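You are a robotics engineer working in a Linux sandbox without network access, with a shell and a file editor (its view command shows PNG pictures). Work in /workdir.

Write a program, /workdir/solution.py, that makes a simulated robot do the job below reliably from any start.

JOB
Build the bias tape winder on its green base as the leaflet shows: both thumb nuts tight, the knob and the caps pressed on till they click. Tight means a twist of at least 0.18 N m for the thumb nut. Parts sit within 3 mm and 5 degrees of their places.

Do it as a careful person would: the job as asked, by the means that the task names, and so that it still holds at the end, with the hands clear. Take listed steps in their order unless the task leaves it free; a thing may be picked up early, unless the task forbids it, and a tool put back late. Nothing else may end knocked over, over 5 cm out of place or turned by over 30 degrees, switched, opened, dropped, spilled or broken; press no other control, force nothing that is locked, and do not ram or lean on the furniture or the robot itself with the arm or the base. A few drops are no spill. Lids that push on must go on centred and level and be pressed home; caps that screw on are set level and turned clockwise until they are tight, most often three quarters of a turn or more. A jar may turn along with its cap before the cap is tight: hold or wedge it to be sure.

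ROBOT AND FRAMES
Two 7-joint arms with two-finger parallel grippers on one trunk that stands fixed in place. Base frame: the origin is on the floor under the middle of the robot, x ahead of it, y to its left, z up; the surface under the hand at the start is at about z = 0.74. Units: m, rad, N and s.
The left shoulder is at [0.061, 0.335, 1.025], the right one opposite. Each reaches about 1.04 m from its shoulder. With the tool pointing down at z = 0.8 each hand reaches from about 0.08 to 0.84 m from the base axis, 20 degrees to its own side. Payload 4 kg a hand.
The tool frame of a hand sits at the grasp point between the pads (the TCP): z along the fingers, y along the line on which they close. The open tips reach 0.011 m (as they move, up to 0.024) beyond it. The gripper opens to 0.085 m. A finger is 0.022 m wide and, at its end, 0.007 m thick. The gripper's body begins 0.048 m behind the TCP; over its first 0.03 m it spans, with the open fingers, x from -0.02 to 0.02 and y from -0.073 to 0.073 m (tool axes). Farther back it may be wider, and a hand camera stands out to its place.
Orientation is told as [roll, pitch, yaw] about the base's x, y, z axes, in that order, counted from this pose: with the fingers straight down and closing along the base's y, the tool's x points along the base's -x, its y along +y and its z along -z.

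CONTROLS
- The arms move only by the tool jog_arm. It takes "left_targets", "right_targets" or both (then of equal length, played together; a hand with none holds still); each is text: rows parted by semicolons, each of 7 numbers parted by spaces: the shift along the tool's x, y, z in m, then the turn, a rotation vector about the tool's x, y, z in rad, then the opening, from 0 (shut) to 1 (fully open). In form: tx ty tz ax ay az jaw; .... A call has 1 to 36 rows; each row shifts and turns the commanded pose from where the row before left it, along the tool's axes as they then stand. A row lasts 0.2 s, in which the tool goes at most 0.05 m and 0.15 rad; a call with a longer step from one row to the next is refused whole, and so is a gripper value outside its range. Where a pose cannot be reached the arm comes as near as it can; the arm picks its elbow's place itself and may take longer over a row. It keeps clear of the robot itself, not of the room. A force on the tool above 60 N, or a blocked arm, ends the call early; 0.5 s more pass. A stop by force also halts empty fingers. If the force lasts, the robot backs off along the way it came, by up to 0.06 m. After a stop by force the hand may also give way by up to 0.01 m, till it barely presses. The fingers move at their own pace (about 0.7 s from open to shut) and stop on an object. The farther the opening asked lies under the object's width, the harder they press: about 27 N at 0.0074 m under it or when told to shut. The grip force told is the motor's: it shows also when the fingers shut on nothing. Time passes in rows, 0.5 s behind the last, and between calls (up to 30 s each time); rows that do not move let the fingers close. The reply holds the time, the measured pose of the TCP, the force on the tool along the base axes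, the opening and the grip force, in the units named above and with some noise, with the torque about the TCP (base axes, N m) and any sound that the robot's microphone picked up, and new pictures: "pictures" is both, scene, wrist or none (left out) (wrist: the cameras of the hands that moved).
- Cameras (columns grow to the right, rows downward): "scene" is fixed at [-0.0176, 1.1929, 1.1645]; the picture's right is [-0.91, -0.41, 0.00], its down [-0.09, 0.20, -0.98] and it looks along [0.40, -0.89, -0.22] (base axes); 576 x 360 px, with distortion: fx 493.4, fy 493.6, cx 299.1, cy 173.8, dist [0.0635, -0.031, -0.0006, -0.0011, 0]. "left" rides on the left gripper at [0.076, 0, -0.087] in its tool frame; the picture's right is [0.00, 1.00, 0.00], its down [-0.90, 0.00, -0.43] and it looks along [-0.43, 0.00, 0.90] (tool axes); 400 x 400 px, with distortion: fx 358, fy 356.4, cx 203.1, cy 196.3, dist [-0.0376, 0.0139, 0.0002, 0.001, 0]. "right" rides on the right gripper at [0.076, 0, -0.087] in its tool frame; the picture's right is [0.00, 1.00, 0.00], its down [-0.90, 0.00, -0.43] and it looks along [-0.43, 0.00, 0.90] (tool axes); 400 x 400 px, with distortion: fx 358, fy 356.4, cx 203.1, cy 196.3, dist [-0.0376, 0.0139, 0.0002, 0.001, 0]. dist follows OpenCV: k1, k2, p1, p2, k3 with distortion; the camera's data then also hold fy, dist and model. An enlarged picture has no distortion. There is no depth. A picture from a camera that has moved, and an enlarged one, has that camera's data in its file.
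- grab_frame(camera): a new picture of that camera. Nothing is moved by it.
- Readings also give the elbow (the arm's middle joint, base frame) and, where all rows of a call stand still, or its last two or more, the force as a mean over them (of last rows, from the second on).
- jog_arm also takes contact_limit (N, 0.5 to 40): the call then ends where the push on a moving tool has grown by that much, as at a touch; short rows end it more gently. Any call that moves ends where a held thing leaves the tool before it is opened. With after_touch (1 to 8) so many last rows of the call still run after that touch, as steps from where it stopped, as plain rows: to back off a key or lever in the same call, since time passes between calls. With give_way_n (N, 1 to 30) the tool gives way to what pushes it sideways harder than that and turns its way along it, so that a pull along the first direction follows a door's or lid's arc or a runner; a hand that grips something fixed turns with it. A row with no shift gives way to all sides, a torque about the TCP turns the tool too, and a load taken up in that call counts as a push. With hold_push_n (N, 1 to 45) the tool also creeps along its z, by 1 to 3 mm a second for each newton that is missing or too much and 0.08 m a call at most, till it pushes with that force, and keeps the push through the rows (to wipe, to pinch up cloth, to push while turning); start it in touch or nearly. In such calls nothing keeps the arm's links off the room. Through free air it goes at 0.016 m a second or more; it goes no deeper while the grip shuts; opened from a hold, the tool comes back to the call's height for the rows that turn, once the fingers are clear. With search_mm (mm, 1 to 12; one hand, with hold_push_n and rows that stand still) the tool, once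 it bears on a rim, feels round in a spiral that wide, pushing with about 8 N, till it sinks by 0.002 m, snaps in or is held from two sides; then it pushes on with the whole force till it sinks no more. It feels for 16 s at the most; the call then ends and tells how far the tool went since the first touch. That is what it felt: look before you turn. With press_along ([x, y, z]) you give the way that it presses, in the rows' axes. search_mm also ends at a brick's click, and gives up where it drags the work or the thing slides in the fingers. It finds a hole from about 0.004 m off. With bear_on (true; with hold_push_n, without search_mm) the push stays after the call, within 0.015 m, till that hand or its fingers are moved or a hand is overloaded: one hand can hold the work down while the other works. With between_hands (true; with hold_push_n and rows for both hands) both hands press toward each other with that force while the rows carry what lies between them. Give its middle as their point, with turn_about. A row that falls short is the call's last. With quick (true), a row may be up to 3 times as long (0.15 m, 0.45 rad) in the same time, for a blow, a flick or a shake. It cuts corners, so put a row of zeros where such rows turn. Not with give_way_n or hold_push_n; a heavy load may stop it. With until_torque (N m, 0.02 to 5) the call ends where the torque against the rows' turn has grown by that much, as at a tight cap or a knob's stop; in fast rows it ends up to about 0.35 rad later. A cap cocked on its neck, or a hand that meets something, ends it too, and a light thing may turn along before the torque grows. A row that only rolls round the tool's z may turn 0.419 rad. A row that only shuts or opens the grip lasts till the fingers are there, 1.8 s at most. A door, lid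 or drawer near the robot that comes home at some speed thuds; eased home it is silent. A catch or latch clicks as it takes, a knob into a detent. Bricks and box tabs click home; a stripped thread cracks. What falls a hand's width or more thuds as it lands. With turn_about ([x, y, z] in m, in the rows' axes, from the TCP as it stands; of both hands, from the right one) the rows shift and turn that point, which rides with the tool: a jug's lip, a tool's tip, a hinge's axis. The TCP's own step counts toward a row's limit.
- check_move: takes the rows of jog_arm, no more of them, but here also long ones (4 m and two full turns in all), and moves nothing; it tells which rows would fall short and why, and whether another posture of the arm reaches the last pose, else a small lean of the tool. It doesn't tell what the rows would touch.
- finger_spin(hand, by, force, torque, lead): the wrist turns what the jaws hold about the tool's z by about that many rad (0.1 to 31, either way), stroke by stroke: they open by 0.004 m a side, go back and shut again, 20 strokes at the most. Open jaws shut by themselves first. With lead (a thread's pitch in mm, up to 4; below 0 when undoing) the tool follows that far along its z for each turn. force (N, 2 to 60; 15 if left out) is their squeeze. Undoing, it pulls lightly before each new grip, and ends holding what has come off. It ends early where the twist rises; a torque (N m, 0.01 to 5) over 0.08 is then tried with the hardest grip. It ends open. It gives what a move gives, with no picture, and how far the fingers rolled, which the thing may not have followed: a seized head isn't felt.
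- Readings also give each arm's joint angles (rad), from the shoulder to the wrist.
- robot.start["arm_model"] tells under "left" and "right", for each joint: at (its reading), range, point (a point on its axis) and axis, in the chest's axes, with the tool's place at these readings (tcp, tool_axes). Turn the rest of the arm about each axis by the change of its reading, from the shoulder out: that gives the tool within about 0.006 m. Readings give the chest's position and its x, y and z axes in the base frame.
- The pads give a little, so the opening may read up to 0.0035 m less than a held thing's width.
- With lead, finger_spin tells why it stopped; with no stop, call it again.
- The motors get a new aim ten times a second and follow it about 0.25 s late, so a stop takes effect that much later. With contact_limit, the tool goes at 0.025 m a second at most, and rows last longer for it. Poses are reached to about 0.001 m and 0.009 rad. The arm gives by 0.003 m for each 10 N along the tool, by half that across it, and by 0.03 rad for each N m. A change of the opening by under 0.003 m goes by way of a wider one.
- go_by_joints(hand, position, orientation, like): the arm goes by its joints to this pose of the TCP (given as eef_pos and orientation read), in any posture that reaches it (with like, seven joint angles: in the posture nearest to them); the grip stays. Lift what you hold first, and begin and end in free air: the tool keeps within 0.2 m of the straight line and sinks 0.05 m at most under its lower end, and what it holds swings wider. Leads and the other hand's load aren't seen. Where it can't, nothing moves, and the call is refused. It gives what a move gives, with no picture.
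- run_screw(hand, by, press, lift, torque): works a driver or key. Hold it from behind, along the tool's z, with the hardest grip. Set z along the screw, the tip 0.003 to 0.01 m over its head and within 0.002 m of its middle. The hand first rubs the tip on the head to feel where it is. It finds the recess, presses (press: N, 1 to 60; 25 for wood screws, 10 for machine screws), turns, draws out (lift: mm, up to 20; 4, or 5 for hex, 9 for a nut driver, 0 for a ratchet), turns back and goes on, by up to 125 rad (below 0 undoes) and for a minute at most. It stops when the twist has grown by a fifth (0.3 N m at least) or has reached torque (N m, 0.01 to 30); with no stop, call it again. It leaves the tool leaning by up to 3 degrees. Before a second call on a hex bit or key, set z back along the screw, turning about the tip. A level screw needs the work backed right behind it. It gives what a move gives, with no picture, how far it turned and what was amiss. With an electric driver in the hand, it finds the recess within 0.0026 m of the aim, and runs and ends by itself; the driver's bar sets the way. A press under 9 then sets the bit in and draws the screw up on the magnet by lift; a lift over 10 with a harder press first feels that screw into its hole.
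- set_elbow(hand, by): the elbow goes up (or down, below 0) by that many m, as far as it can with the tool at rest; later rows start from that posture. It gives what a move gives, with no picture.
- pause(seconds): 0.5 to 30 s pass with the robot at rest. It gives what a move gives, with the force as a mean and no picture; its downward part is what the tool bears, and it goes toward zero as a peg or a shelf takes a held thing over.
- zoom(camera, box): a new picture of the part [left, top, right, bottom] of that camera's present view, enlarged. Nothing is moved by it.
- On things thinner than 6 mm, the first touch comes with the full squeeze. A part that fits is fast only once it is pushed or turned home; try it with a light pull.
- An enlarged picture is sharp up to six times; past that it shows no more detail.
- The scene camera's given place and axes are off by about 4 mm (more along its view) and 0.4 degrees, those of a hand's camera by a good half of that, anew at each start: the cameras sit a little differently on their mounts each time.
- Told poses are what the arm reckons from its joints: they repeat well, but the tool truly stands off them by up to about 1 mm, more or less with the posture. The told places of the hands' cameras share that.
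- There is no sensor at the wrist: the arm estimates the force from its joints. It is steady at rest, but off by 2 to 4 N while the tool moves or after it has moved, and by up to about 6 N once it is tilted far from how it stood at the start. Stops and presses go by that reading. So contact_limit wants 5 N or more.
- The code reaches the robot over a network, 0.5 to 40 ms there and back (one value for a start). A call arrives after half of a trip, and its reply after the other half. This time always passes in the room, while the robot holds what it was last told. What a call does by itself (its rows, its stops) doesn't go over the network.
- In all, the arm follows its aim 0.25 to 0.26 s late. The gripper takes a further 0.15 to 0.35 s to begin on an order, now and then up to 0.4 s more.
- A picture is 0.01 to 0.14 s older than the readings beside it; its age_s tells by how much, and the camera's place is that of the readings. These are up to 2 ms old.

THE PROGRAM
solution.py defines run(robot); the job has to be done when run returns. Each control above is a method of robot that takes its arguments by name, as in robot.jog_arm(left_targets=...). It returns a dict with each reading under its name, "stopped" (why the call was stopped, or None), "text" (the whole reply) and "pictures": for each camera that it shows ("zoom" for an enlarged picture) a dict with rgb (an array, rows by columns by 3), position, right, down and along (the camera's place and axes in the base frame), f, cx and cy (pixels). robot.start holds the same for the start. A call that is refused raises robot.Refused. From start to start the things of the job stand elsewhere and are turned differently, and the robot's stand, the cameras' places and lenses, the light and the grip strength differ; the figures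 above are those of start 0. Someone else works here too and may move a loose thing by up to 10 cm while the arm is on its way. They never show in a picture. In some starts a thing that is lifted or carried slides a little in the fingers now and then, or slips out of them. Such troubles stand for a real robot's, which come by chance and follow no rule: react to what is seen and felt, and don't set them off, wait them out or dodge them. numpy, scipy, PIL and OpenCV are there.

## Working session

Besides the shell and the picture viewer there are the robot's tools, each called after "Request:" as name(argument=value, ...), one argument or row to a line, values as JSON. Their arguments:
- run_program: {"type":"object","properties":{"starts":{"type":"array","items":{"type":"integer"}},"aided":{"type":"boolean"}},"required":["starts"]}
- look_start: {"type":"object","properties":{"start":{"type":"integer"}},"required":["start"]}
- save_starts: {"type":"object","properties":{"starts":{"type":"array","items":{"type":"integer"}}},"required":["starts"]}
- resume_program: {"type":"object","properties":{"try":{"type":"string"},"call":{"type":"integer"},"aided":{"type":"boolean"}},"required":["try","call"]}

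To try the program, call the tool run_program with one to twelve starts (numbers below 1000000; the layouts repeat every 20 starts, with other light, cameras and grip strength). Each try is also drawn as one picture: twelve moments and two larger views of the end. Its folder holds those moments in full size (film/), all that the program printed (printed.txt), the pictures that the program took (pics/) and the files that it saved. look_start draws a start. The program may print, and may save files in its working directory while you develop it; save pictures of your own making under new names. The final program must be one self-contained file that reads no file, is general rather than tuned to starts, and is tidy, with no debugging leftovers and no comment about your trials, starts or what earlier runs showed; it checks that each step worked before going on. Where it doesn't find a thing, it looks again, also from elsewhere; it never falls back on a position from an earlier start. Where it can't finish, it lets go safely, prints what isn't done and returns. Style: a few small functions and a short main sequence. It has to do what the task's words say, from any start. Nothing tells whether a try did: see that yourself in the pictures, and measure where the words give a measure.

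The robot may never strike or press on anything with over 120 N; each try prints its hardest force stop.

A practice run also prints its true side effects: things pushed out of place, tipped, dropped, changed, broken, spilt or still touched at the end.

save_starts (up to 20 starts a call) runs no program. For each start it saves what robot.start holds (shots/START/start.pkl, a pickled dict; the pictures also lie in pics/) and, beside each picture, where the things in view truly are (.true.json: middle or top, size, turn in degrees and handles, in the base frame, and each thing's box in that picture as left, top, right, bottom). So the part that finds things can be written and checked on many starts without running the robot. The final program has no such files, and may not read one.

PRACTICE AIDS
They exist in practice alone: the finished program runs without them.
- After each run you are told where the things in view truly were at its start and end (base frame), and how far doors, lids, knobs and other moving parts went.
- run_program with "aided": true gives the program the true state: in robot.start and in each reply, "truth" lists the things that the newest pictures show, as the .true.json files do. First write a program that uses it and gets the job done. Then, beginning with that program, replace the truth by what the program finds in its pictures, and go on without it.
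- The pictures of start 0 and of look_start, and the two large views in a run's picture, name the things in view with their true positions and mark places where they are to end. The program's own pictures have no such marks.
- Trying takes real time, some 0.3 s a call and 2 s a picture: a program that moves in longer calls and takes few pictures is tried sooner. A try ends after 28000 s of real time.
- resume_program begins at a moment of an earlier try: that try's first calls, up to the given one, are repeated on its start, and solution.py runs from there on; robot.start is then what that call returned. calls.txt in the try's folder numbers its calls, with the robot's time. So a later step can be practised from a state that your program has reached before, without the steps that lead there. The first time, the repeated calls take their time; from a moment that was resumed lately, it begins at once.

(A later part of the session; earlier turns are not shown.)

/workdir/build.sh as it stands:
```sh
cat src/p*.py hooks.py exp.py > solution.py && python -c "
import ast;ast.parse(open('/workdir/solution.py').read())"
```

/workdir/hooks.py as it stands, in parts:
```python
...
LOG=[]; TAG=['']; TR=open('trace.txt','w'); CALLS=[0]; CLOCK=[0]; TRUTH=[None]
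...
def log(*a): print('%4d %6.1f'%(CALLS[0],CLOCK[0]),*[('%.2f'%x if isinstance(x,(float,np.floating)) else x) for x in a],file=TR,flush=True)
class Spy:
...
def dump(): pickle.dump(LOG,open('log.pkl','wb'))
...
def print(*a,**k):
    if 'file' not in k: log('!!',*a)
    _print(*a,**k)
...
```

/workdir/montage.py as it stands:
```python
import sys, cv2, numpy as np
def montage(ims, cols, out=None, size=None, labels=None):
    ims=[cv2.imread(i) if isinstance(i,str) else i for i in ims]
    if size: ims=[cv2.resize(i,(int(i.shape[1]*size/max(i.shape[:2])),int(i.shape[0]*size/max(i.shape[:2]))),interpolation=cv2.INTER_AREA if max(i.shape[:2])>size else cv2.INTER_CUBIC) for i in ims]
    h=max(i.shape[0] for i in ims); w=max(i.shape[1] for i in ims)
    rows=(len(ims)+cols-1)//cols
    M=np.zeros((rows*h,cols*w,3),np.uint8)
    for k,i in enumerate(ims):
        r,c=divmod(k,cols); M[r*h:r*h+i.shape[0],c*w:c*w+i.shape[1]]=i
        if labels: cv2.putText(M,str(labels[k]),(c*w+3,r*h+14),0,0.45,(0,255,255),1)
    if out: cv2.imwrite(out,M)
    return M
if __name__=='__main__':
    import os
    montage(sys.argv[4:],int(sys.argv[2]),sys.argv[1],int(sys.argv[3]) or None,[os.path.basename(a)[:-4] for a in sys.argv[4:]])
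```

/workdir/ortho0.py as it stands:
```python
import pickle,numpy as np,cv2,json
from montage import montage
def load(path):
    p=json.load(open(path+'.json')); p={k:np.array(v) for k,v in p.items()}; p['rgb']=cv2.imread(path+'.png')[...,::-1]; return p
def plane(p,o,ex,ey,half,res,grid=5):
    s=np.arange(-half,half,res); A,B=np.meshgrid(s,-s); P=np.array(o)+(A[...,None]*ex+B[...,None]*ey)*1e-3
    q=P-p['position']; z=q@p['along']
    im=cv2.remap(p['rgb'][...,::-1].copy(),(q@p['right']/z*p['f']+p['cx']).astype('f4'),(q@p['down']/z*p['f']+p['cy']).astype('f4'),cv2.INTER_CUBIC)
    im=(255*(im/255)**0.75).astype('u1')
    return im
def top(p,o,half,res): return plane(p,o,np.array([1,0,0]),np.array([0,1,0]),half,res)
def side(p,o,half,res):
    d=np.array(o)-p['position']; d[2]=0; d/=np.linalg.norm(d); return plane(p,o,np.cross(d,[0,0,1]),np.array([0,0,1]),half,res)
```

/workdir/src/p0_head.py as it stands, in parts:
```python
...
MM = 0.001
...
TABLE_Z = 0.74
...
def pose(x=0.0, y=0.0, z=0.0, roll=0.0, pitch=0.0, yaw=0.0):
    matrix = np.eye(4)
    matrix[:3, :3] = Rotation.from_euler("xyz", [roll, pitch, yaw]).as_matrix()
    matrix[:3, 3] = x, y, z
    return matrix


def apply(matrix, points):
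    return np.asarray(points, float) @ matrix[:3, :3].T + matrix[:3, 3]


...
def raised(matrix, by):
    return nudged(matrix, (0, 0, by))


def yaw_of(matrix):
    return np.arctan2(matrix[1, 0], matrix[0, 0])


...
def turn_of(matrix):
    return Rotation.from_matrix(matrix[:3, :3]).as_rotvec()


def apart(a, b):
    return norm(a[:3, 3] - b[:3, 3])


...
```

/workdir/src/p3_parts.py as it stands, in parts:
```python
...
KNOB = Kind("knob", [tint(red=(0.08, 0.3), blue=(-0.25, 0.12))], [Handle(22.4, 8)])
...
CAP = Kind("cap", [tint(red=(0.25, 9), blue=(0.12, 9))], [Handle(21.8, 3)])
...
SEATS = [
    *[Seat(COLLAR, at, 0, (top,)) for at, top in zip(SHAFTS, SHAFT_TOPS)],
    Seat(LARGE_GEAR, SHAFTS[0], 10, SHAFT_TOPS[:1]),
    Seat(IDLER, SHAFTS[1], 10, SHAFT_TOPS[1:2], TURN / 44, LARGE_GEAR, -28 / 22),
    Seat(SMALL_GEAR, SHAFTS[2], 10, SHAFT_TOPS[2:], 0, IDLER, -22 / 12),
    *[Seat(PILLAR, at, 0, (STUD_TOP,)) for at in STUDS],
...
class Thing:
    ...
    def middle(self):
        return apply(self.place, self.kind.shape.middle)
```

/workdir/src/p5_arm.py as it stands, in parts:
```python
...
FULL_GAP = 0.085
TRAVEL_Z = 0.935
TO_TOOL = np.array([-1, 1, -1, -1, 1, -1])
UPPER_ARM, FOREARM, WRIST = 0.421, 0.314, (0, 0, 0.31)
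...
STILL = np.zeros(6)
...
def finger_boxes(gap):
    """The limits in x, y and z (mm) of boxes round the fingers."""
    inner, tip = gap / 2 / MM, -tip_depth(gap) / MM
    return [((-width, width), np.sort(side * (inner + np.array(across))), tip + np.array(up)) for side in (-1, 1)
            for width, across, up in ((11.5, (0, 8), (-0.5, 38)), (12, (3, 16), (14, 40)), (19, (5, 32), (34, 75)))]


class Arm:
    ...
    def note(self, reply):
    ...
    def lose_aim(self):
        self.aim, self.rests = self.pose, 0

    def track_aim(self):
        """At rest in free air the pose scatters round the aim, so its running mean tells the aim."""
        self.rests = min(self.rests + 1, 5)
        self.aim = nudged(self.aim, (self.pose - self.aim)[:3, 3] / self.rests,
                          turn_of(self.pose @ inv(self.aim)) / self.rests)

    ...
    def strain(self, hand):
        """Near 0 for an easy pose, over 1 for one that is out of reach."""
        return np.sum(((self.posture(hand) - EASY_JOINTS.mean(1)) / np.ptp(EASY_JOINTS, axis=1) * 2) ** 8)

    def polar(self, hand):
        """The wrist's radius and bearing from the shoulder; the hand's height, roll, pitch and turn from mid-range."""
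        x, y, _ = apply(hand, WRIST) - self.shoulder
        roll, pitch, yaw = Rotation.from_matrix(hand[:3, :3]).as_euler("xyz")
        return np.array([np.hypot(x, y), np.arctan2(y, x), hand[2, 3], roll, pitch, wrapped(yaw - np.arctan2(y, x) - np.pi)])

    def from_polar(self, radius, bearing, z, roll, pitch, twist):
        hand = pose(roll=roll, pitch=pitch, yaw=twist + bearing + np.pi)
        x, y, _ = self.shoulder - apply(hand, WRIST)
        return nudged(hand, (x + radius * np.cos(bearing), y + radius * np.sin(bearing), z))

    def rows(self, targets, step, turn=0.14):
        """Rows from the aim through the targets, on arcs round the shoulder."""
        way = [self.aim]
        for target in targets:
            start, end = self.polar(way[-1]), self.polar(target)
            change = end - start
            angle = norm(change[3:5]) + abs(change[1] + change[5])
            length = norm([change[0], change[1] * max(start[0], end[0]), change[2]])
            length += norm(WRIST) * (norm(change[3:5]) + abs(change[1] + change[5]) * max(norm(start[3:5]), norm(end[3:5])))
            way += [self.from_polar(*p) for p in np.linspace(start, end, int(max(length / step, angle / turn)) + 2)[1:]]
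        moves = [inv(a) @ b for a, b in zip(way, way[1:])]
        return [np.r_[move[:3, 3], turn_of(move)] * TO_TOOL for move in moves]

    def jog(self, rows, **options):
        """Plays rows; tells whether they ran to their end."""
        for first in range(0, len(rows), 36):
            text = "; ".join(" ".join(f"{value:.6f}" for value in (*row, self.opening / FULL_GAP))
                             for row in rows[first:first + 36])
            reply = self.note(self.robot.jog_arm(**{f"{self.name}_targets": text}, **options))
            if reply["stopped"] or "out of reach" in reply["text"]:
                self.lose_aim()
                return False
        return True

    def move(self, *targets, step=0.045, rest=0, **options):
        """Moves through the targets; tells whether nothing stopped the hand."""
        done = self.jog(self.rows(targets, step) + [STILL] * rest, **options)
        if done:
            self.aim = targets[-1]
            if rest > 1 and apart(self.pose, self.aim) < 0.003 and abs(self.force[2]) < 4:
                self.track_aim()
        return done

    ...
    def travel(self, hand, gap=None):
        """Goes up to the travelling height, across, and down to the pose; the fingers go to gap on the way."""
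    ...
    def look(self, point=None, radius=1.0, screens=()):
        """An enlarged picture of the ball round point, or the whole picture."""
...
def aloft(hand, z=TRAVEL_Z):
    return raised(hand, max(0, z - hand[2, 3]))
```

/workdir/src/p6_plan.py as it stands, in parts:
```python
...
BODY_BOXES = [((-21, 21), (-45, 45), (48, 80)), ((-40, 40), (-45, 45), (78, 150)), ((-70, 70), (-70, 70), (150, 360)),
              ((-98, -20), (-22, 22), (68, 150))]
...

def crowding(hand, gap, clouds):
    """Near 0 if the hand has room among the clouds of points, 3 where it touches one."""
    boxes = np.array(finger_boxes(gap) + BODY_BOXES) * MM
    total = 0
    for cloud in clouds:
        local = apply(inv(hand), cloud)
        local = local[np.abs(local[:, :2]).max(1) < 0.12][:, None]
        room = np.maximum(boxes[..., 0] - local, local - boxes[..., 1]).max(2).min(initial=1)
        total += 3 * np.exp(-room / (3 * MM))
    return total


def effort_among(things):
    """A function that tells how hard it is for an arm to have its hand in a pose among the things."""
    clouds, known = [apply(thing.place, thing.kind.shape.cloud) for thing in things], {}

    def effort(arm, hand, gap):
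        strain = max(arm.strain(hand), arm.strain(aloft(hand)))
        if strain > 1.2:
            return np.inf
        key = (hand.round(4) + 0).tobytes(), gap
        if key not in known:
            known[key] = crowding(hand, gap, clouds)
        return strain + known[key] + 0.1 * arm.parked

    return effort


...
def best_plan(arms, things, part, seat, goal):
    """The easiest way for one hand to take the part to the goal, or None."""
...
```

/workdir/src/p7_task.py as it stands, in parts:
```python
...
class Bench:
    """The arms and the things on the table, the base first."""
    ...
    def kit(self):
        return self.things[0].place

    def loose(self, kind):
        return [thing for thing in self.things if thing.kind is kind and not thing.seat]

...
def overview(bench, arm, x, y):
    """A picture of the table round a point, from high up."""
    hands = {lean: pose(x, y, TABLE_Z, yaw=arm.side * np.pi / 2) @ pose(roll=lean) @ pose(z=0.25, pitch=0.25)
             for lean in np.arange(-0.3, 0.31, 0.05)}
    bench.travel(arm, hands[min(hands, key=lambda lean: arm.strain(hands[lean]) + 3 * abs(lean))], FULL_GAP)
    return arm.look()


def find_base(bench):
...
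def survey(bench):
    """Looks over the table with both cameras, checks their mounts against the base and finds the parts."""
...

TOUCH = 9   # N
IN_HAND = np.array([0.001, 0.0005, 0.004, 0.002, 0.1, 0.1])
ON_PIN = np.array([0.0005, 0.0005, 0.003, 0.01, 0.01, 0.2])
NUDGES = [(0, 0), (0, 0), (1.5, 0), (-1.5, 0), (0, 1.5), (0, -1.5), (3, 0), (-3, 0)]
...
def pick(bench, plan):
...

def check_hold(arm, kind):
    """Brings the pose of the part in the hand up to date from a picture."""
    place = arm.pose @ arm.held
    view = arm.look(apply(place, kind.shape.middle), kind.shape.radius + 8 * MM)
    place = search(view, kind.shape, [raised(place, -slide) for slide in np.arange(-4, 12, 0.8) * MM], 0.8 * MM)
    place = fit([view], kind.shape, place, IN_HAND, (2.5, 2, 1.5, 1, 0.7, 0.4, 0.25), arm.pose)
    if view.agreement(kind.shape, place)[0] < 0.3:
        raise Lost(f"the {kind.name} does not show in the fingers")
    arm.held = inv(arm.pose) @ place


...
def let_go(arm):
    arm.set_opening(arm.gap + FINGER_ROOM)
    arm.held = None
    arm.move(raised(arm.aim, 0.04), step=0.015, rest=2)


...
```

View /workdir/runs/013_start5/film.png

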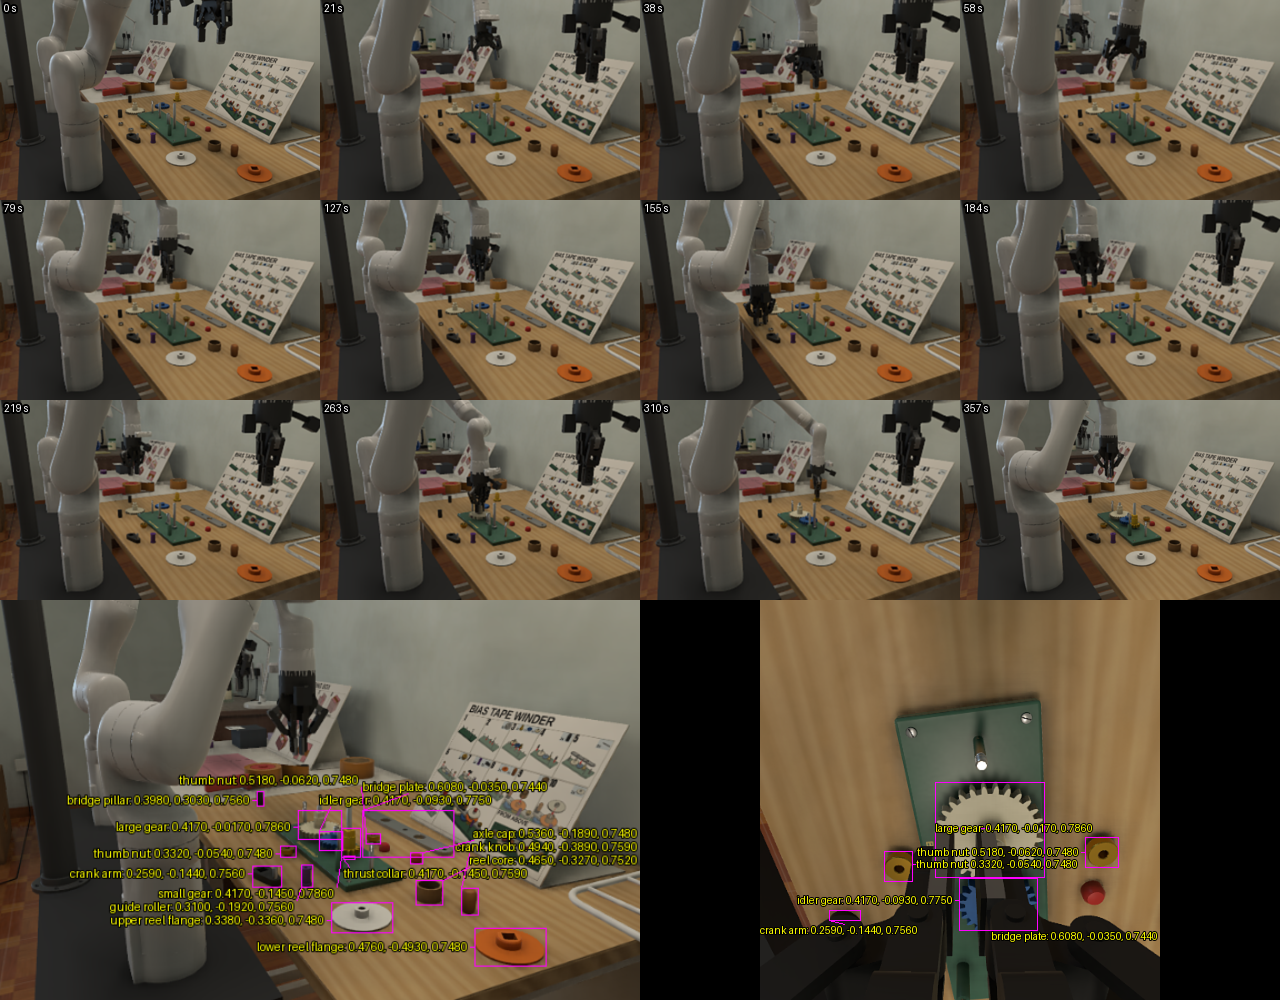

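```bash
cd /workdir && cp -r src src_v2 && python - <<'E'
import re
def sub(f,a,b):
    s=open(f).read(); assert s.count(a)==1,(f,a,s.count(a)); open(f,'w').write(s.replace(a,b))
f='src/p5_arm.py'
s=open(f).read()
a=s[s.index('    def rows(self'):s.index('    def jog(self')]
sub(f,a,'''    def arc(self, source, target, step, turn=0.14):
        """The poses, a row apart, on an arc round the shoulder from the source to the target."""
        start, end = self.polar(source), self.polar(target)
        change = end - start
        angle = norm(change[3:5]) + abs(change[1] + change[5])
        length = norm([change[0], change[1] * max(start[0], end[0]), change[2]])
        length += norm(WRIST) * (norm(change[3:5]) + abs(change[1] + change[5]) * max(norm(start[3:5]), norm(end[3:5])))
        return [self.from_polar(*p) for p in np.linspace(start, end, int(max(length / step, angle / turn)) + 2)[1:]]

    def rows(self, targets, step):
        way = [self.aim]
        for target in targets:
            way += self.arc(way[-1], target, step)
        moves = [inv(a) @ b for a, b in zip(way, way[1:])]
        return [np.r_[move[:3, 3], turn_of(move)] * TO_TOOL for move in moves]

''')
sub(f,'''            if rest > 1 and apart(self.pose, self.aim) < 0.003 and abs(self.force[2]) < 4:
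                self.track_aim()
''','''            if rest > 1:
                self.track_aim()
''')
sub(f,'''        self.rests = min(self.rests + 1, 5)
''','''        self.rests = min(self.rests + 1, 5) if apart(self.pose, self.aim) < 2.5 * MM else 1
''')
f='src/p6_plan.py'
s=open(f).read()
a=s[s.index('def crowding'):s.index('def effort_among')]
sub(f,a,'''def hand_boxes(gap):
    return np.array(finger_boxes(gap) + BODY_BOXES) * MM


def room(boxes, place, cloud):
    """How far the boxes, in this pose, keep from the cloud of points."""
    local = apply(inv(place), cloud)
    local = local[np.all(np.abs(local) < np.abs(boxes).max((0, 2)) + 0.03, axis=1)][:, None]
    return np.maximum(boxes[..., 0] - local, local - boxes[..., 1]).max(2).min(initial=1)


''')
sub(f,'''            known[key] = crowding(hand, gap, clouds)
''','''            known[key] = sum(3 * np.exp(-room(hand_boxes(gap), hand, cloud) / (3 * MM)) for cloud in clouds)
''')
sub(f,"[apply(thing.place, thing.kind.shape.cloud) for thing in things], {}","[thing.cloud for thing in things], {}")
sub('src/p3_parts.py','''        return apply(self.place, self.kind.shape.middle)
''','''        return apply(self.place, self.kind.shape.middle)

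    @property
    def cloud(self):
        return apply(self.place, self.kind.shape.cloud)
''')
f='src/p7_task.py'
sub(f,'''def check_hold(''','''def way_over(bench, arm, part, hand):
    """The poses by which the hand takes the part over to a pose, rising as the things on the way demand."""
    cloud = np.concatenate([thing.cloud for thing in bench.things if thing is not part])
    box = np.c_[part.kind.shape.low, part.kind.shape.high][None]
    way = [raised(arm.aim, CLEARANCE)]
    for spot in arm.arc(arm.aim, raised(hand, (arm.aim - hand)[2, 3]), 0.024, 0.13):
        spot = raised(spot, (way[-1] - spot)[2, 3])
        while spot[2, 3] < TRAVEL_Z and min(room(box, spot @ arm.held, cloud), room(hand_boxes(arm.gap), spot, cloud)) < CLEARANCE:
            spot = raised(spot, 4 * MM)
        way += [aloft(way[-1], spot[2, 3]), spot] if spot[2, 3] > way[-1][2, 3] + MM else [spot]
    return way


def check_hold(''')
sub(f,'TOUCH = 9   # N\n','TOUCH = 9   # N\nCLEARANCE = 0.015\n')
E
cat > exp.py <<'E'
def run(robot):
    robot=Spy(robot); t0=time.time()
    rng=np.random.default_rng(int(abs(robot.start['left_eef_pos'][0])*1e6))
    try:
        bench=Bench(robot); find_base(bench); survey(bench)
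        for i,seat in enumerate(SEATS):
          try:
            TAG[0]=f'{i} {seat.kind.name}'
            goal=pose(*np.r_[seat.at or (-24,0), seat.foot]*MM)
            parts=[p for p in bench.loose(seat.kind) if not getattr(p,'done',0)]
            if not parts: continue
            part=parts[0]; part.done=1
            plan=best_plan(bench.arms,bench.things,part,seat,goal)
            if not plan: continue
            arm=plan.arm
            try: pick(bench,plan)
            except Lost: raise
            except Trouble:
                plan=best_plan(bench.arms,bench.things,part,seat,goal); arm=plan.arm; pick(bench,plan)
            way=way_over(bench,arm,part,raised(arm.kit@plan.goal@plan.grip,(seat.gates[0]-seat.foot+15)*MM))
            mode=rng.integers(3)
            if mode==1: way=[aloft(w,arm.aim[2,3]+0.048) for w in way]
            P=[arm.aim]
            for w in way: P+=arm.arc(P[-1],w,0.025)
            rows=arm.rows(way,0.025)
            n=len(rows); k=int(rng.uniform(.15,.5)*n) if mode<2 else int(rng.uniform(.6,.9)*n)
            rows=rows[:k+5]; ops=[arm.opening]*k+[plan.width+0.006]*5; rows+= [STILL]*(k+5-len(rows))
            if len(rows)>36: arm.jog(rows[:-20]); rows=rows[-20:]; ops=ops[-20:]
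            r=arm.note(robot.jog_arm(**{arm.name+'_targets':"; ".join(" ".join(f"{v:.6f}" for v in (*row,o/FULL_GAP)) for row,o in zip(rows,ops))}))
            arm.opening=ops[-1]; arm.lose_aim()
            rel=P[min(k+2,n)]@arm.held; arm.held=None
            def mine():
                nm=seat.kind.name.split()[-1] if seat.kind in (KNOB,CAP) else seat.kind.name
                T=[t for t in TRUTH[0] or [] if nm in t['name'] and not any(o is not part and o.kind is seat.kind and norm(o.middle-t['centre'])<0.006 for o in bench.things)]
                return min(T,key=lambda t:norm(t['centre']-rel[:3,3])) if T else None
            overview(bench,arm,*rel[:2,3]); t=mine()
            LOG[-1]['things']=[(o.kind.name,o.place) for o in bench.things if o is not part]; LOG[-1]['rel']=rel
            if not t: robot.grab_frame(camera='scene'); t=mine()
            LOG[-1]['mine']=t
            log('DROP',seat.kind.name,'mode',mode,'h %.0f'%((rel[2,3]-TABLE_Z)*1e3),'kit',(apply(inv(bench.kit),rel[:3,3])[:2]*1e3).round(),*(('went %.0f'%(norm(t['centre'][:2]-apply(rel,seat.kind.shape.middle)[:2])*1e3),'z',t['centre'][2]*1e3-740,'tilt',t['tilt']) if t else ('GONE',)))
            if t:
                part.place=pose(*(t['centre']-seat.kind.shape.middle*(0,0,1)),yaw=yaw_of(rel))
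                if t['tilt']>4 or part.place[2,3]>TABLE_Z+0.004:
                    for tw in (1.2,-1.2):
                        h=pose(*t['centre'][:2],0.9); h=arm.from_polar(*arm.polar(h)[:5],tw)
                        if arm.strain(h)<1.1: arm.travel(h,FULL_GAP); arm.look(np.array(t['centre']),seat.kind.shape.radius+0.03); LOG[-1]['mine']=t
            else: bench.things.remove(part)
          except Trouble as e:
            log('trouble',e); let_go(arm)
    except Exception: log(traceback.format_exc()); print(traceback.format_exc()[-600:])
    finally: dump()
E
sh build.sh
```

```text
(no output)
```

Request:
run_program(
  starts=[1,4,6,7,9,10,13,14],
  aided=true,
)

```text
start 1: the program ran to its end; ended at 615 s after 344 calls; force stops 0; side effects: none; picture: runs/014_start1/film.png
truly, at the start (base frame, m): thrust collar middle [0.571, 0.299, 0.745], turned 136.0 degrees; thrust collar middle [0.532, 0.356, 0.745], turned -104.0 degrees; thrust collar middle [0.511, 0.309, 0.745], turned -58.0 degrees; large gear middle [0.414, 0.181, 0.762], turned 73.0 degrees; idler gear middle [0.564, 0.182, 0.751], turned -3.0 degrees; small gear middle [0.311, 0.221, 0.762], turned 8.0 degrees; bridge pillar middle [0.398, 0.31, 0.756], turned -42.0 degrees; bridge pillar middle [0.647, 0.132, 0.756], turned 133.0 degrees; bridge plate middle [0.605, -0.059, 0.744], turned -90.0 degrees; crank arm middle [0.347, -0.076, 0.756], turned 157.0 degrees; lower reel flange middle [0.375, -0.28, 0.748], turned 24.0 degrees; reel core middle [0.535, -0.349, 0.752], turned -11.0 degrees; upper reel flange middle [0.643, -0.42, 0.748], turned 153.0 degrees; guide roller middle [0.584, -0.325, 0.756], turned -178.0 degrees; thumb nut middle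 [0.325, 0.03, 0.748], turned -131.0 degrees; thumb nut middle [0.543, 0.101, 0.748], turned -77.0 degrees
truly, at the end (base frame, m): thrust collar middle [0.503, 0.081, 0.759], turned 108.0 degrees; thrust collar middle [0.554, 0.132, 0.745], turned -127.0 degrees; thrust collar middle [0.517, 0.19, 0.75], turned -82.0 degrees; large gear middle [0.453, 0.008, 0.776], turned -111.0 degrees; idler gear middle [0.559, 0.092, 0.765], turned -27.0 degrees; small gear middle [0.415, 0.079, 0.776], turned 5.0 degrees; bridge pillar middle [0.477, 0.214, 0.749], turned -41.0 degrees; bridge pillar middle [0.502, 0.15, 0.749], turned -132.0 degrees; bridge plate middle [0.58, -0.049, 0.744], turned -102.0 degrees; crank arm middle [0.353, -0.036, 0.754], turned 87.0 degrees; lower reel flange middle [0.419, -0.237, 0.756], turned 15.0 degrees; reel core middle [0.513, -0.249, 0.752], turned 43.0 degrees; upper reel flange middle [0.561, -0.163, 0.758], turned -178.0 degrees; guide roller middle [0.544, -0.225, 0.749], turned 43.0 degrees; thumb nut middle [0.308, 0.031, 0.748], turned -51.0 degrees; thumb nut middle [0.542, 0.101, 0.748], turned -77.0 degrees

start 4: the program ran to its end; ended at 613 s after 322 calls; force stops 0; side effects: none; picture: runs/014_start4/film.png
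truly, at the start (base frame, m): thrust collar middle [0.464, 0.483, 0.745], turned -110.0 degrees; thrust collar middle [0.36, 0.491, 0.745], turned 32.0 degrees; thrust collar middle [0.516, 0.463, 0.745], turned 30.0 degrees; large gear middle [0.493, 0.33, 0.762], turned 88.0 degrees; idler gear middle [0.668, 0.215, 0.751], turned 89.0 degrees; small gear middle [0.407, 0.203, 0.762], turned -109.0 degrees; bridge pillar middle [0.404, 0.274, 0.756], turned 179.0 degrees; bridge pillar middle [0.687, 0.344, 0.756], turned 73.0 degrees; bridge plate middle [0.716, -0.203, 0.744], turned 89.0 degrees; crank arm middle [0.412, 0.027, 0.756], turned 104.0 degrees; lower reel flange middle [0.46, -0.215, 0.748], turned -91.0 degrees; reel core middle [0.653, 0.036, 0.752], turned -167.0 degrees; upper reel flange middle [0.622, -0.235, 0.748], turned -83.0 degrees; guide roller middle [0.466, -0.123, 0.756], turned 30.0 degrees; thumb nut middle [0.364, 0.135, 0.748], turned 26.0 degrees; thumb nut middle [0.359, -0.068, 0.748], turned -35.0 degrees
truly, at the end (base frame, m): thrust collar middle [0.538, 0.336, 0.75], turned -128.0 degrees; thrust collar middle [0.526, 0.292, 0.755], turned 1.0 degrees; thrust collar middle [0.556, 0.331, 0.745], turned 55.0 degrees; large gear middle [0.501, 0.291, 0.762], turned 89.0 degrees; idler gear middle [0.623, 0.154, 0.751], turned 54.0 degrees; small gear middle [0.397, 0.166, 0.755], turned -75.0 degrees; bridge pillar middle [0.48, 0.154, 0.77], turned 152.0 degrees; bridge pillar middle [0.574, 0.239, 0.756], turned 14.0 degrees; bridge plate middle [0.664, -0.106, 0.752], turned 144.0 degrees; crank arm middle [0.493, 0.082, 0.77], turned -110.0 degrees; lower reel flange middle [0.486, -0.158, 0.748], turned -91.0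 degrees; reel core middle [0.613, 0.019, 0.76], turned 107.0 degrees; upper reel flange middle [0.599, -0.145, 0.748], turned -81.0 degrees; guide roller middle [0.438, -0.06, 0.749], turned 40.0 degrees; thumb nut middle [0.51, 0.244, 0.76], turned -18.0 degrees; thumb nut middle [0.401, -0.077, 0.748], turned -58.0 degrees
                                                              ~~~~~^^^^^
  File "solution.py", line 995, in pick
    raise Trouble(f"the {name} lies otherwise than it seemed")
<run_path>.Trouble: the cap lies otherwise than it seemed

During handling of the above exception, another exception occurred:

Traceback (most recent call last):
  File "solution.py", line 1239, in run
    plan=best_plan(bench.arms,bench.things,part,seat,goal); arm=plan.arm; pick(bench,plan)
                                                                ^^^^^^^^
AttributeError: 'NoneType' object has no attribute 'arm'

start 6: the program ran to its end; ended at 550 s after 290 calls; force stops 0; side effects: none; picture: runs/014_start6/film.png
truly, at the start (base frame, m): thrust collar middle [0.493, 0.452, 0.745], turned -18.0 degrees; thrust collar middle [0.436, 0.365, 0.745], turned 143.0 degrees; thrust collar middle [0.374, 0.137, 0.745], turned -171.0 degrees; large gear middle [0.42, 0.22, 0.762], turned 101.0 degrees; idler gear middle [0.647, 0.264, 0.751], turned -102.0 degrees; small gear middle [0.572, 0.37, 0.762], turned -37.0 degrees; bridge pillar middle [0.754, 0.29, 0.756], turned 111.0 degrees; bridge pillar middle [0.512, 0.238, 0.756], turned 52.0 degrees; bridge plate middle [0.648, -0.019, 0.744], turned -87.0 degrees; crank arm middle [0.341, -0.081, 0.756], turned 138.0 degrees; lower reel flange middle [0.476, -0.243, 0.748], turned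 -92.0 degrees; reel core middle [0.497, -0.341, 0.752], turned 24.0 degrees; upper reel flange middle [0.678, -0.333, 0.748], turned 37.0 degrees; guide roller middle [0.569, -0.203, 0.756], turned 41.0 degrees; thumb nut middle [0.368, 0.423, 0.748], turned -6.0 degrees; thumb nut middle [0.393, 0.083, 0.748], turned -79.0 degrees
truly, at the end (base frame, m):

start 7: the program ran to its end; ended at 569 s after 304 calls; force stops 0; side effects: none; picture: runs/014_start7/film.png
truly, at the start (base frame, m): thrust collar middle [0.395, 0.438, 0.745], turned 162.0 degrees; thrust collar middle [0.314, 0.5, 0.745], turned -164.0 degrees; thrust collar middle [0.341, 0.291, 0.745], turned 29.0 degrees; large gear middle [0.441, 0.329, 0.762], turned 99.0 degrees; idler gear middle [0.649, 0.424, 0.751], turned -106.0 degrees; small gear middle [0.542, 0.382, 0.762], turned -180.0 degrees; bridge pillar middle [0.574, 0.291, 0.756], turned -149.0 degrees; bridge pillar middle [0.563, 0.106, 0.756], turned 168.0 degrees; bridge plate middle [0.662, 0.061, 0.744], turned 83.0 degrees; crank arm middle [0.355, 0.035, 0.756], turned -3.0 degrees; lower reel flange middle [0.377, -0.26, 0.748], turned -25.0 degrees; reel core middle [0.501, -0.155, 0.752], turned 103.0 degrees; upper reel flange middle [0.626, -0.175, 0.748], turned -159.0 degrees; guide roller middle [0.522, -0.312, 0.756], turned -35.0 degrees; thumb nut middle [0.351, 0.356, 0.748], turned 145.0 degrees; thumb nut middle [0.56, -0.007, 0.748], turned 76.0 degrees
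truly, at the end (base frame, m): thrust collar middle [0.471, 0.206, 0.759], turned -165.0 degrees; thrust collar middle [0.416, 0.408, 0.745], turned 167.0 degrees; thrust collar middle [0.392, 0.221, 0.745], turned 56.0 degrees; large gear middle [0.564, 0.424, 0.761], turned 66.0 degrees; idler gear middle [0.634, 0.351, 0.751], turned -113.0 degrees; small gear middle [0.595, 0.469, 0.762], turned -31.0 degrees; bridge pillar middle [0.573, 0.229, 0.756], turned -165.0 degrees; bridge pillar middle [0.528, 0.203, 0.749], turned -174.0 degrees; bridge plate middle [0.632, 0.066, 0.754], turned 56.0 degrees; crank arm middle [0.383, 0.104, 0.765], turned -40.0 degrees; lower reel flange middle [0.513, -0.014, 0.764], turned -28.0 degrees; reel core middle [0.502, -0.082, 0.752], turned 97.0 degrees; upper reel flange middle [0.54, 0.04, 0.764], turned -142.0 degrees; guide roller middle [0.438, -0.083, 0.749], turned 120.0 degrees; thumb nut middle [0.428, 0.299, 0.748], turned 134.0 degrees; crank knob middle [0.453, 0.033, 0.765], turned -169.0 degrees

start 9: the program ran to its end; ended at 600 s after 317 calls; force stops 0; side effects: none; picture: runs/014_start9/film.png
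truly, at the start (base frame, m): thrust collar middle [0.713, 0.406, 0.745], turned 82.0 degrees; thrust collar middle [0.561, 0.369, 0.745], turned 136.0 degrees; thrust collar middle [0.467, 0.39, 0.745], turned 155.0 degrees; large gear middle [0.441, 0.278, 0.762], turned -77.0 degrees; idler gear middle [0.58, 0.275, 0.751], turned 54.0 degrees; small gear middle [0.395, 0.402, 0.762], turned 138.0 degrees; bridge pillar middle [0.312, 0.101, 0.756], turned 3.0 degrees; bridge pillar middle [0.467, 0.438, 0.756], turned 16.0 degrees; bridge plate middle [0.653, 0.013, 0.744], turned -99.0 degrees; crank arm middle [0.371, 0.011, 0.756], turned 115.0 degrees; lower reel flange middle [0.488, -0.227, 0.748], turned -102.0 degrees; reel core middle [0.468, -0.347, 0.752], turned -14.0 degrees; upper reel flange middle [0.672, -0.361, 0.748], turned 33.0 degrees; guide roller middle [0.702, -0.247, 0.756], turned -63.0 degrees; thumb nut middle [0.337, 0.291, 0.748], turned -28.0 degrees; thumb nut middle [0.359, 0.124, 0.748], turned -92.0 degrees
truly, at the end (base frame, m): thrust collar middle [0.534, 0.058, 0.745], turned 33.0 degrees; thrust collar middle [0.557, 0.318, 0.745], turned 129.0 degrees; thrust collar middle [0.51, 0.282, 0.745], turned 109.0 degrees; large gear middle [0.428, 0.054, 0.776], turned -161.0 degrees; idler gear middle [0.503, 0.046, 0.765], turned 46.0 degrees; small gear middle [0.643, 0.151, 0.755], turned -97.0 degrees; bridge pillar middle [0.388, 0.134, 0.756], turned 23.0 degrees; bridge pillar middle [0.541, 0.177, 0.749], turned -34.0 degrees; bridge plate middle [0.602, 0.011, 0.744], turned -91.0 degrees; crank arm middle [0.362, -0.034, 0.756], turned 96.0 degrees; lower reel flange middle [0.506, -0.088, 0.762], turned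 -103.0 degrees; reel core middle [0.467, -0.349, 0.752], turned -14.0 degrees; upper reel flange middle [0.558, -0.095, 0.768], turned 53.0 degrees; guide roller middle [0.603, -0.162, 0.756], turned -101.0 degrees; thumb nut middle [0.437, 0.211, 0.752], turned -40.0 degrees; thumb nut middle [0.437, -0.04, 0.762], turned -89.0 degrees

start 10: the program ran to its end; ended at 534 s after 298 calls; force stops 0; side effects: none; picture: runs/014_start10/film.png
truly, at the start (base frame, m): thrust collar middle [0.346, 0.29, 0.745], turned 179.0 degrees; thrust collar middle [0.616, -0.119, 0.745], turned 60.0 degrees; thrust collar middle [0.385, 0.282, 0.745], turned 60.0 degrees; large gear middle [0.553, 0.163, 0.762], turned 141.0 degrees; idler gear middle [0.685, 0.168, 0.751], turned -55.0 degrees; small gear middle [0.442, 0.289, 0.762], turned -95.0 degrees; bridge pillar middle [0.346, 0.095, 0.756], turned -25.0 degrees; bridge pillar middle [0.506, 0.26, 0.756], turned -48.0 degrees; bridge plate middle [0.686, -0.077, 0.744], turned -90.0 degrees; crank arm middle [0.41, -0.084, 0.756], turned -11.0 degrees; lower reel flange middle [0.43, -0.383, 0.748], turned 86.0 degrees; reel core middle [0.41, -0.513, 0.752], turned 71.0 degrees; upper reel flange middle [0.573, -0.388, 0.748], turned -122.0 degrees; guide roller middle [0.557, -0.282, 0.756], turned 159.0 degrees; thumb nut middle [0.425, -0.142, 0.748], turned -2.0 degrees; thumb nut middle [0.406, 0.102, 0.748], turned -67.0 degrees
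truly, at the end (base frame, m): thrust collar middle [0.501, 0.036, 0.759], turned -118.0 degrees; thrust collar middle [0.548, -0.053, 0.759], turned 18.0 degrees; thrust collar middle [0.465, 0.193, 0.745], turned 72.0 degrees; large gear middle [0.551, 0.127, 0.77], turned 130.0 degrees; idler gear middle [0.659, 0.108, 0.751], turned -61.0 degrees; small gear middle [0.493, 0.213, 0.762], turned -100.0 degrees; bridge pillar middle [0.44, 0.089, 0.749], turned 14.0 degrees; bridge pillar middle [0.55, -0.161, 0.763], turned 53.0 degrees; bridge plate middle [0.601, -0.079, 0.744], turned -96.0 degrees; crank arm middle [0.399, -0.077, 0.756], turned 1.0 degrees; lower reel flange middle [0.658, -0.27, 0.748], turned 138.0 degrees; reel core middle [0.488, -0.391, 0.752], turned 107.0 degrees; upper reel flange middle [0.572, -0.365, 0.748], turned -118.0 degrees; guide roller middle [0.465, -0.534, 0.749], turned 85.0 degrees; thumb nut middle [0.523, 0.019, 0.768], turned 57.0 degrees; thumb nut middle [0.444, -0.097, 0.754], turned -68.0 degrees

start 13: the program ran to its end; ended at 563 s after 308 calls; force stops 0; side effects: none; picture: runs/014_start13/film.png
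truly, at the start (base frame, m): thrust collar middle [0.725, 0.267, 0.745], turned -108.0 degrees; thrust collar middle [0.527, 0.221, 0.745], turned 51.0 degrees; thrust collar middle [0.388, 0.328, 0.745], turned -9.0 degrees; large gear middle [0.42, 0.206, 0.762], turned -105.0 degrees; idler gear middle [0.503, 0.314, 0.751], turned -90.0 degrees; small gear middle [0.418, 0.399, 0.762], turned 66.0 degrees; bridge pillar middle [0.657, 0.264, 0.756], turned -133.0 degrees; bridge pillar middle [0.643, 0.182, 0.756], turned 81.0 degrees; bridge plate middle [0.648, -0.026, 0.744], turned 75.0 degrees; crank arm middle [0.399, -0.048, 0.756], turned -179.0 degrees; lower reel flange middle [0.381, -0.35, 0.748], turned -103.0 degrees; reel core middle [0.51, -0.386, 0.752], turned 139.0 degrees; upper reel flange middle [0.646, -0.277, 0.748], turned -90.0 degrees; guide roller middle [0.573, -0.221, 0.756], turned -59.0 degrees; thumb nut middle [0.39, 0.033, 0.748], turned -96.0 degrees; thumb nut middle [0.378, -0.231, 0.748], turned -143.0 degrees
truly, at the end (base frame, m): thrust collar middle [0.67, 0.208, 0.745], turned -115.0 degrees; thrust collar middle [0.532, 0.202, 0.745], turned 29.0 degrees; large gear middle [0.422, 0.177, 0.771], turned -100.0 degrees; idler gear middle [0.522, 0.258, 0.751], turned -112.0 degrees; small gear middle [0.545, 0.1, 0.781], turned 18.0 degrees; bridge pillar middle [0.63, 0.189, 0.749], turned -130.0 degrees; bridge pillar middle [0.603, 0.172, 0.756], turned 70.0 degrees; bridge plate middle [0.63, -0.018, 0.753], turned 51.0 degrees; crank arm middle [0.415, -0.019, 0.756], turned -160.0 degrees; lower reel flange middle [0.407, -0.324, 0.748], turned -95.0 degrees; reel core middle [0.541, -0.296, 0.752],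 turned 168.0 degrees; upper reel flange middle [0.608, -0.179, 0.748], turned -77.0 degrees; guide roller middle [0.554, -0.194, 0.756], turned -57.0 degrees; thumb nut middle [0.421, 0.065, 0.748], turned -107.0 degrees; thumb nut middle [0.4, -0.216, 0.748], turned -140.0 degrees; crank knob middle [0.409, -0.085, 0.751], turned -68.0 degrees

start 14: the program ran to its end; ended at 606 s after 336 calls; force stops 0; side effects: none; picture: runs/014_start14/film.png
truly, at the start (base frame, m): thrust collar middle [0.463, 0.232, 0.745], turned -38.0 degrees; thrust collar middle [0.456, -0.102, 0.745], turned 126.0 degrees; thrust collar middle [0.402, -0.072, 0.745], turned 95.0 degrees; large gear middle [0.585, 0.24, 0.762], turned -117.0 degrees; idler gear middle [0.724, 0.274, 0.751], turned -33.0 degrees; small gear middle [0.432, 0.365, 0.762], turned 103.0 degrees; bridge pillar middle [0.743, 0.113, 0.756], turned -41.0 degrees; bridge pillar middle [0.402, 0.036, 0.756], turned -105.0 degrees; bridge plate middle [0.687, -0.121, 0.744], turned -92.0 degrees; crank arm middle [0.446, 0.099, 0.756], turned -86.0 degrees; lower reel flange middle [0.481, -0.254, 0.748], turned -177.0 degrees; reel core middle [0.477, -0.419, 0.752], turned 18.0 degrees; upper reel flange middle [0.719, -0.388, 0.748], turned 25.0 degrees; guide roller middle [0.562, -0.257, 0.756], turned -69.0 degrees; thumb nut middle [0.728, 0.159, 0.748], turned 5.0 degrees; thumb nut middle [0.492, 0.372, 0.748], turned -112.0 degrees
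truly, at the end (base frame, m): thrust collar middle [0.53, 0.139, 0.75], turned 0.0 degrees; thrust collar middle [0.477, -0.09, 0.745], turned 117.0 degrees; thrust collar middle [0.46, -0.086, 0.75], turned 107.0 degrees; large gear middle [0.589, 0.185, 0.762], turned -138.0 degrees; idler gear middle [0.654, 0.043, 0.751], turned -109.0 degrees; small gear middle [0.514, 0.259, 0.762], turned 99.0 degrees; bridge pillar middle [0.658, -0.072, 0.749], turned -90.0 degrees; bridge pillar middle [0.419, 0.032, 0.749], turned -157.0 degrees; bridge plate middle [0.632, -0.061, 0.76], turned -76.0 degrees; crank arm middle [0.464, 0.075, 0.754], turned -82.0 degrees; lower reel flange middle [0.537, -0.119, 0.787], turned 114.0 degrees; reel core middle [0.621, -0.158, 0.771], turned 91.0 degrees; upper reel flange middle [0.69, -0.289, 0.748], turned 40.0 degrees; guide roller middle [0.549, -0.229, 0.749], turned -126.0 degrees; thumb nut middle [0.608, 0.115, 0.762], turned -56.0 degrees; thumb nut middle [0.509, 0.329, 0.748], turned -106.0 degrees
```

```bash
cd /workdir && grep -h DROP runs/014_start*/trace.txt | cut -c18- | sed 's/\. / /g; s/\.\]/]/; s/\.00//; s/  */ /g' | awk '{print}' | python -c "
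import sys,re
from collections import defaultdict
D=defaultdict(list)
for l in sys.stdin:
    m=re.match(r'(.*) mode (\d) h (\d+) kit \[\s*(\S+)\s+(\S+)\] (.*)',l)
    x,y=float(m[4]),float(m[5]); ob=abs(x)<175 and abs(y+6)<63
    D[m[1]].append((int(m[3]),'B' if ob else '',m[6].replace('went ','').replace(' z ','/z').replace(' tilt ','/t')))
for k,v in D.items(): print(k,' '.join(f'h{a}{b}:{c}' for a,b,c in sorted(v)))
"; grep -h "left the tool" runs/014_start*/trace.txt | cut -c1-200; grep trouble runs/014_start*/trace.txt | cut -c10-120
```

```text
thrust collar h15:26/z5/t0 h27:1/z5/t0 h27:16/z5/t0 h30:1/z10/t40 h32:13/z5/t0 h39:17/z5/t0 h43:9/z5/t0 h47:12/z5/t0 h47:4/z5/t0 h48:18/z5/t0 h48:23/z10/t90 h48:7/z15/t0 h48B:19/z5/t0 h51:13/z5/t0 h51:62/z5/t180 h63:20/z5/t0 h77B:6/z19/t0 h79B:16/z19/t0 h82B:26/z10/t90 h83B:106/z15/t180 h83B:5/z19/t0 h87:1/z5/t0 h95B:9/z19/t0 h96B:3/z19/t0
large gear h48:24/z22/t0 h49:4/z30/t9 h65:5/z22/t0 h67:6/z22/t0 h67B:29/z31/t11 h95B:60/z36/t0 h95B:68/z36/t135 h99B:180/z21/t137
idler gear h31:19/z11/t0 h39:24/z29/t11 h47:2/z11/t0 h47:4/z16/t8 h48:16/z11/t0 h50:7/z11/t0 h96B:10/z29/t13 h99:13/z19/t13
small gear h31:48/z15/t110 h43:5/z22/t0 h47:6/z22/t0 h51:12/z22/t0 h77B:3/z36/t0 h98B:13/z41/t15 h99B:151/z18/t99
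bridge pillar h24:19/z9/t90 h31:5/z16/t0 h34:5/z16/t0 h43:3/z16/t0 h43:37/z9/t90 h43B:25/z9/t90 h48:13/z9/t90 h48:15/z9/t90 h48:2/z16/t0 h48:26/z9/t90 h49:14/z9/t90 h55:21/z9/t90 h67B:52/z9/t90 h70B:43/z9/t90 h95B:5/z30/t0 h103B:43/z23/t90
bridge plate h48:3/z4/t0 h49:6/z13/t5 h55:45/z4/t0 h59:14/z4/t0 h75:13/z14/t6 h130B:30/z20/t8 h130B:36/z20/t174 h131:4/z12/t4
thumb nut h31:8/z8/t0 h39:48/z8/t180 h48:23/z8/t0 h48:49/z8/t180 h48:GONE h71:2/z8/t0 h83:11/z12/t47 h83:3/z8/t0 h83B:51/z20/t170 h86B:3/z22/t0 h99B:20/z28/t90 h127B:16/z22/t0 h130B:83/z14/t90
guide roller h15:14/z9/t90 h24:22/z16/t0 h31:10/z16/t0 h48:GONE h68:12/z9/t90 h71B:41/z9/t90 h107B:72/z9/t90 h107B:73/z9/t90
crank arm h47B:37/z14/t90 h48B:31/z16/t0 h62:46/z14/t90 h75B:32/z25/t16 h95B:100/z16/t0 h95B:17/z30/t0 h98B:GONE
lower reel flange h47:4/z8/t0 h48:16/z8/t0 h88:21/z16/t10 h107B:159/z8/t0 h107B:GONE h127B:38/z47/t127 h127B:47/z24/t21 h131B:23/z22/t0
knob h31:GONE h47:GONE h67B:GONE h75B:GONE h95B:GONE h99:19/z11/t87 h130B:GONE h130B:GONE
reel core h48:10/z12/t0 h48:26/z12/t0 h61:7/z21/t29 h63:GONE h67:7/z12/t0 h87:29/z20/t90 h127B:55/z31/t166
upper reel flange h31:17/z8/t0 h48:14/z8/t0 h48:23/z8/t0 h50:31/z8/t0 h68:25/z18/t6 h109:GONE h127B:44/z24/t18 h130B:46/z28/t16
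cap h43:GONE h43:GONE h48:GONE h59:GONE h66:GONE h67:GONE h79B:GONE h81B:GONE h83B:GONE h83B:GONE h87:GONE h89:GONE h107B:GONE
start10/trace.txt: 235  425.9 trouble the crank arm is not where it was
start10/trace.txt: 282  506.7 trouble the cap is not where it was
start6/trace.txt: 180  353.1 trouble the thumb nut is not where it was
start7/trace.txt: 122  245.7 trouble the small gear is not where it was
start7/trace.txt: 184  356.7 trouble the thumb nut is not where it was
start7/trace.txt: 302  566.3 trouble the cap is not where it was
start9/trace.txt: 270  516.4 trouble the fingers met something at the reel core
```

```bash
cd /workdir && sed -i 's/Shape(\*fingers(l\[.gap.\]))/Shape(*[block(*b) for b in finger_boxes(l["gap"])])/' dev.py && cat > t14.py <<'E'
from dev import *
C=[]
for d in sorted(glob.glob('runs/014_start*/log.pkl')):
    L=pickle.load(open(d,'rb'))
    for i,l in enumerate(L):
        if 'rel' in l:
            close=[m for m in L[i+1:i+3] if m['tag']==l['tag'].replace('overview','run')]
            C.append(dict(s=d.split('/')[1][9:],name=l['tag'].split('/')[0].split(' ',1)[1],over=l,close=close,t=l['mine']))
pickle.dump(C,open('v/drops.pkl','wb'))
print(len(C),sum(len(c['close'])==2 for c in C),C[0]['over']['rgb'].shape,C[0]['over']['f'])
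D=[c for c in C if len(c['close'])==2]
montage([c['close'][0]['rgb'][::-1,::-1,::-1] for c in D],12,'v/a.png',130,[f"{C.index(c)} t{c['t']['tilt']}" for c in D])
print(D[0]['t'])
E
python t14.py
```

```text
143 67 (400, 400, 3) 349.2
{'name': 'thrust collar', 'centre': [0.504, 0.081, 0.759], 'size': [0.02, 0.02, 0.01], 'yaw': 109.0, 'tilt': 0, 'foot_top_z': [0.754, 0.764]}
```

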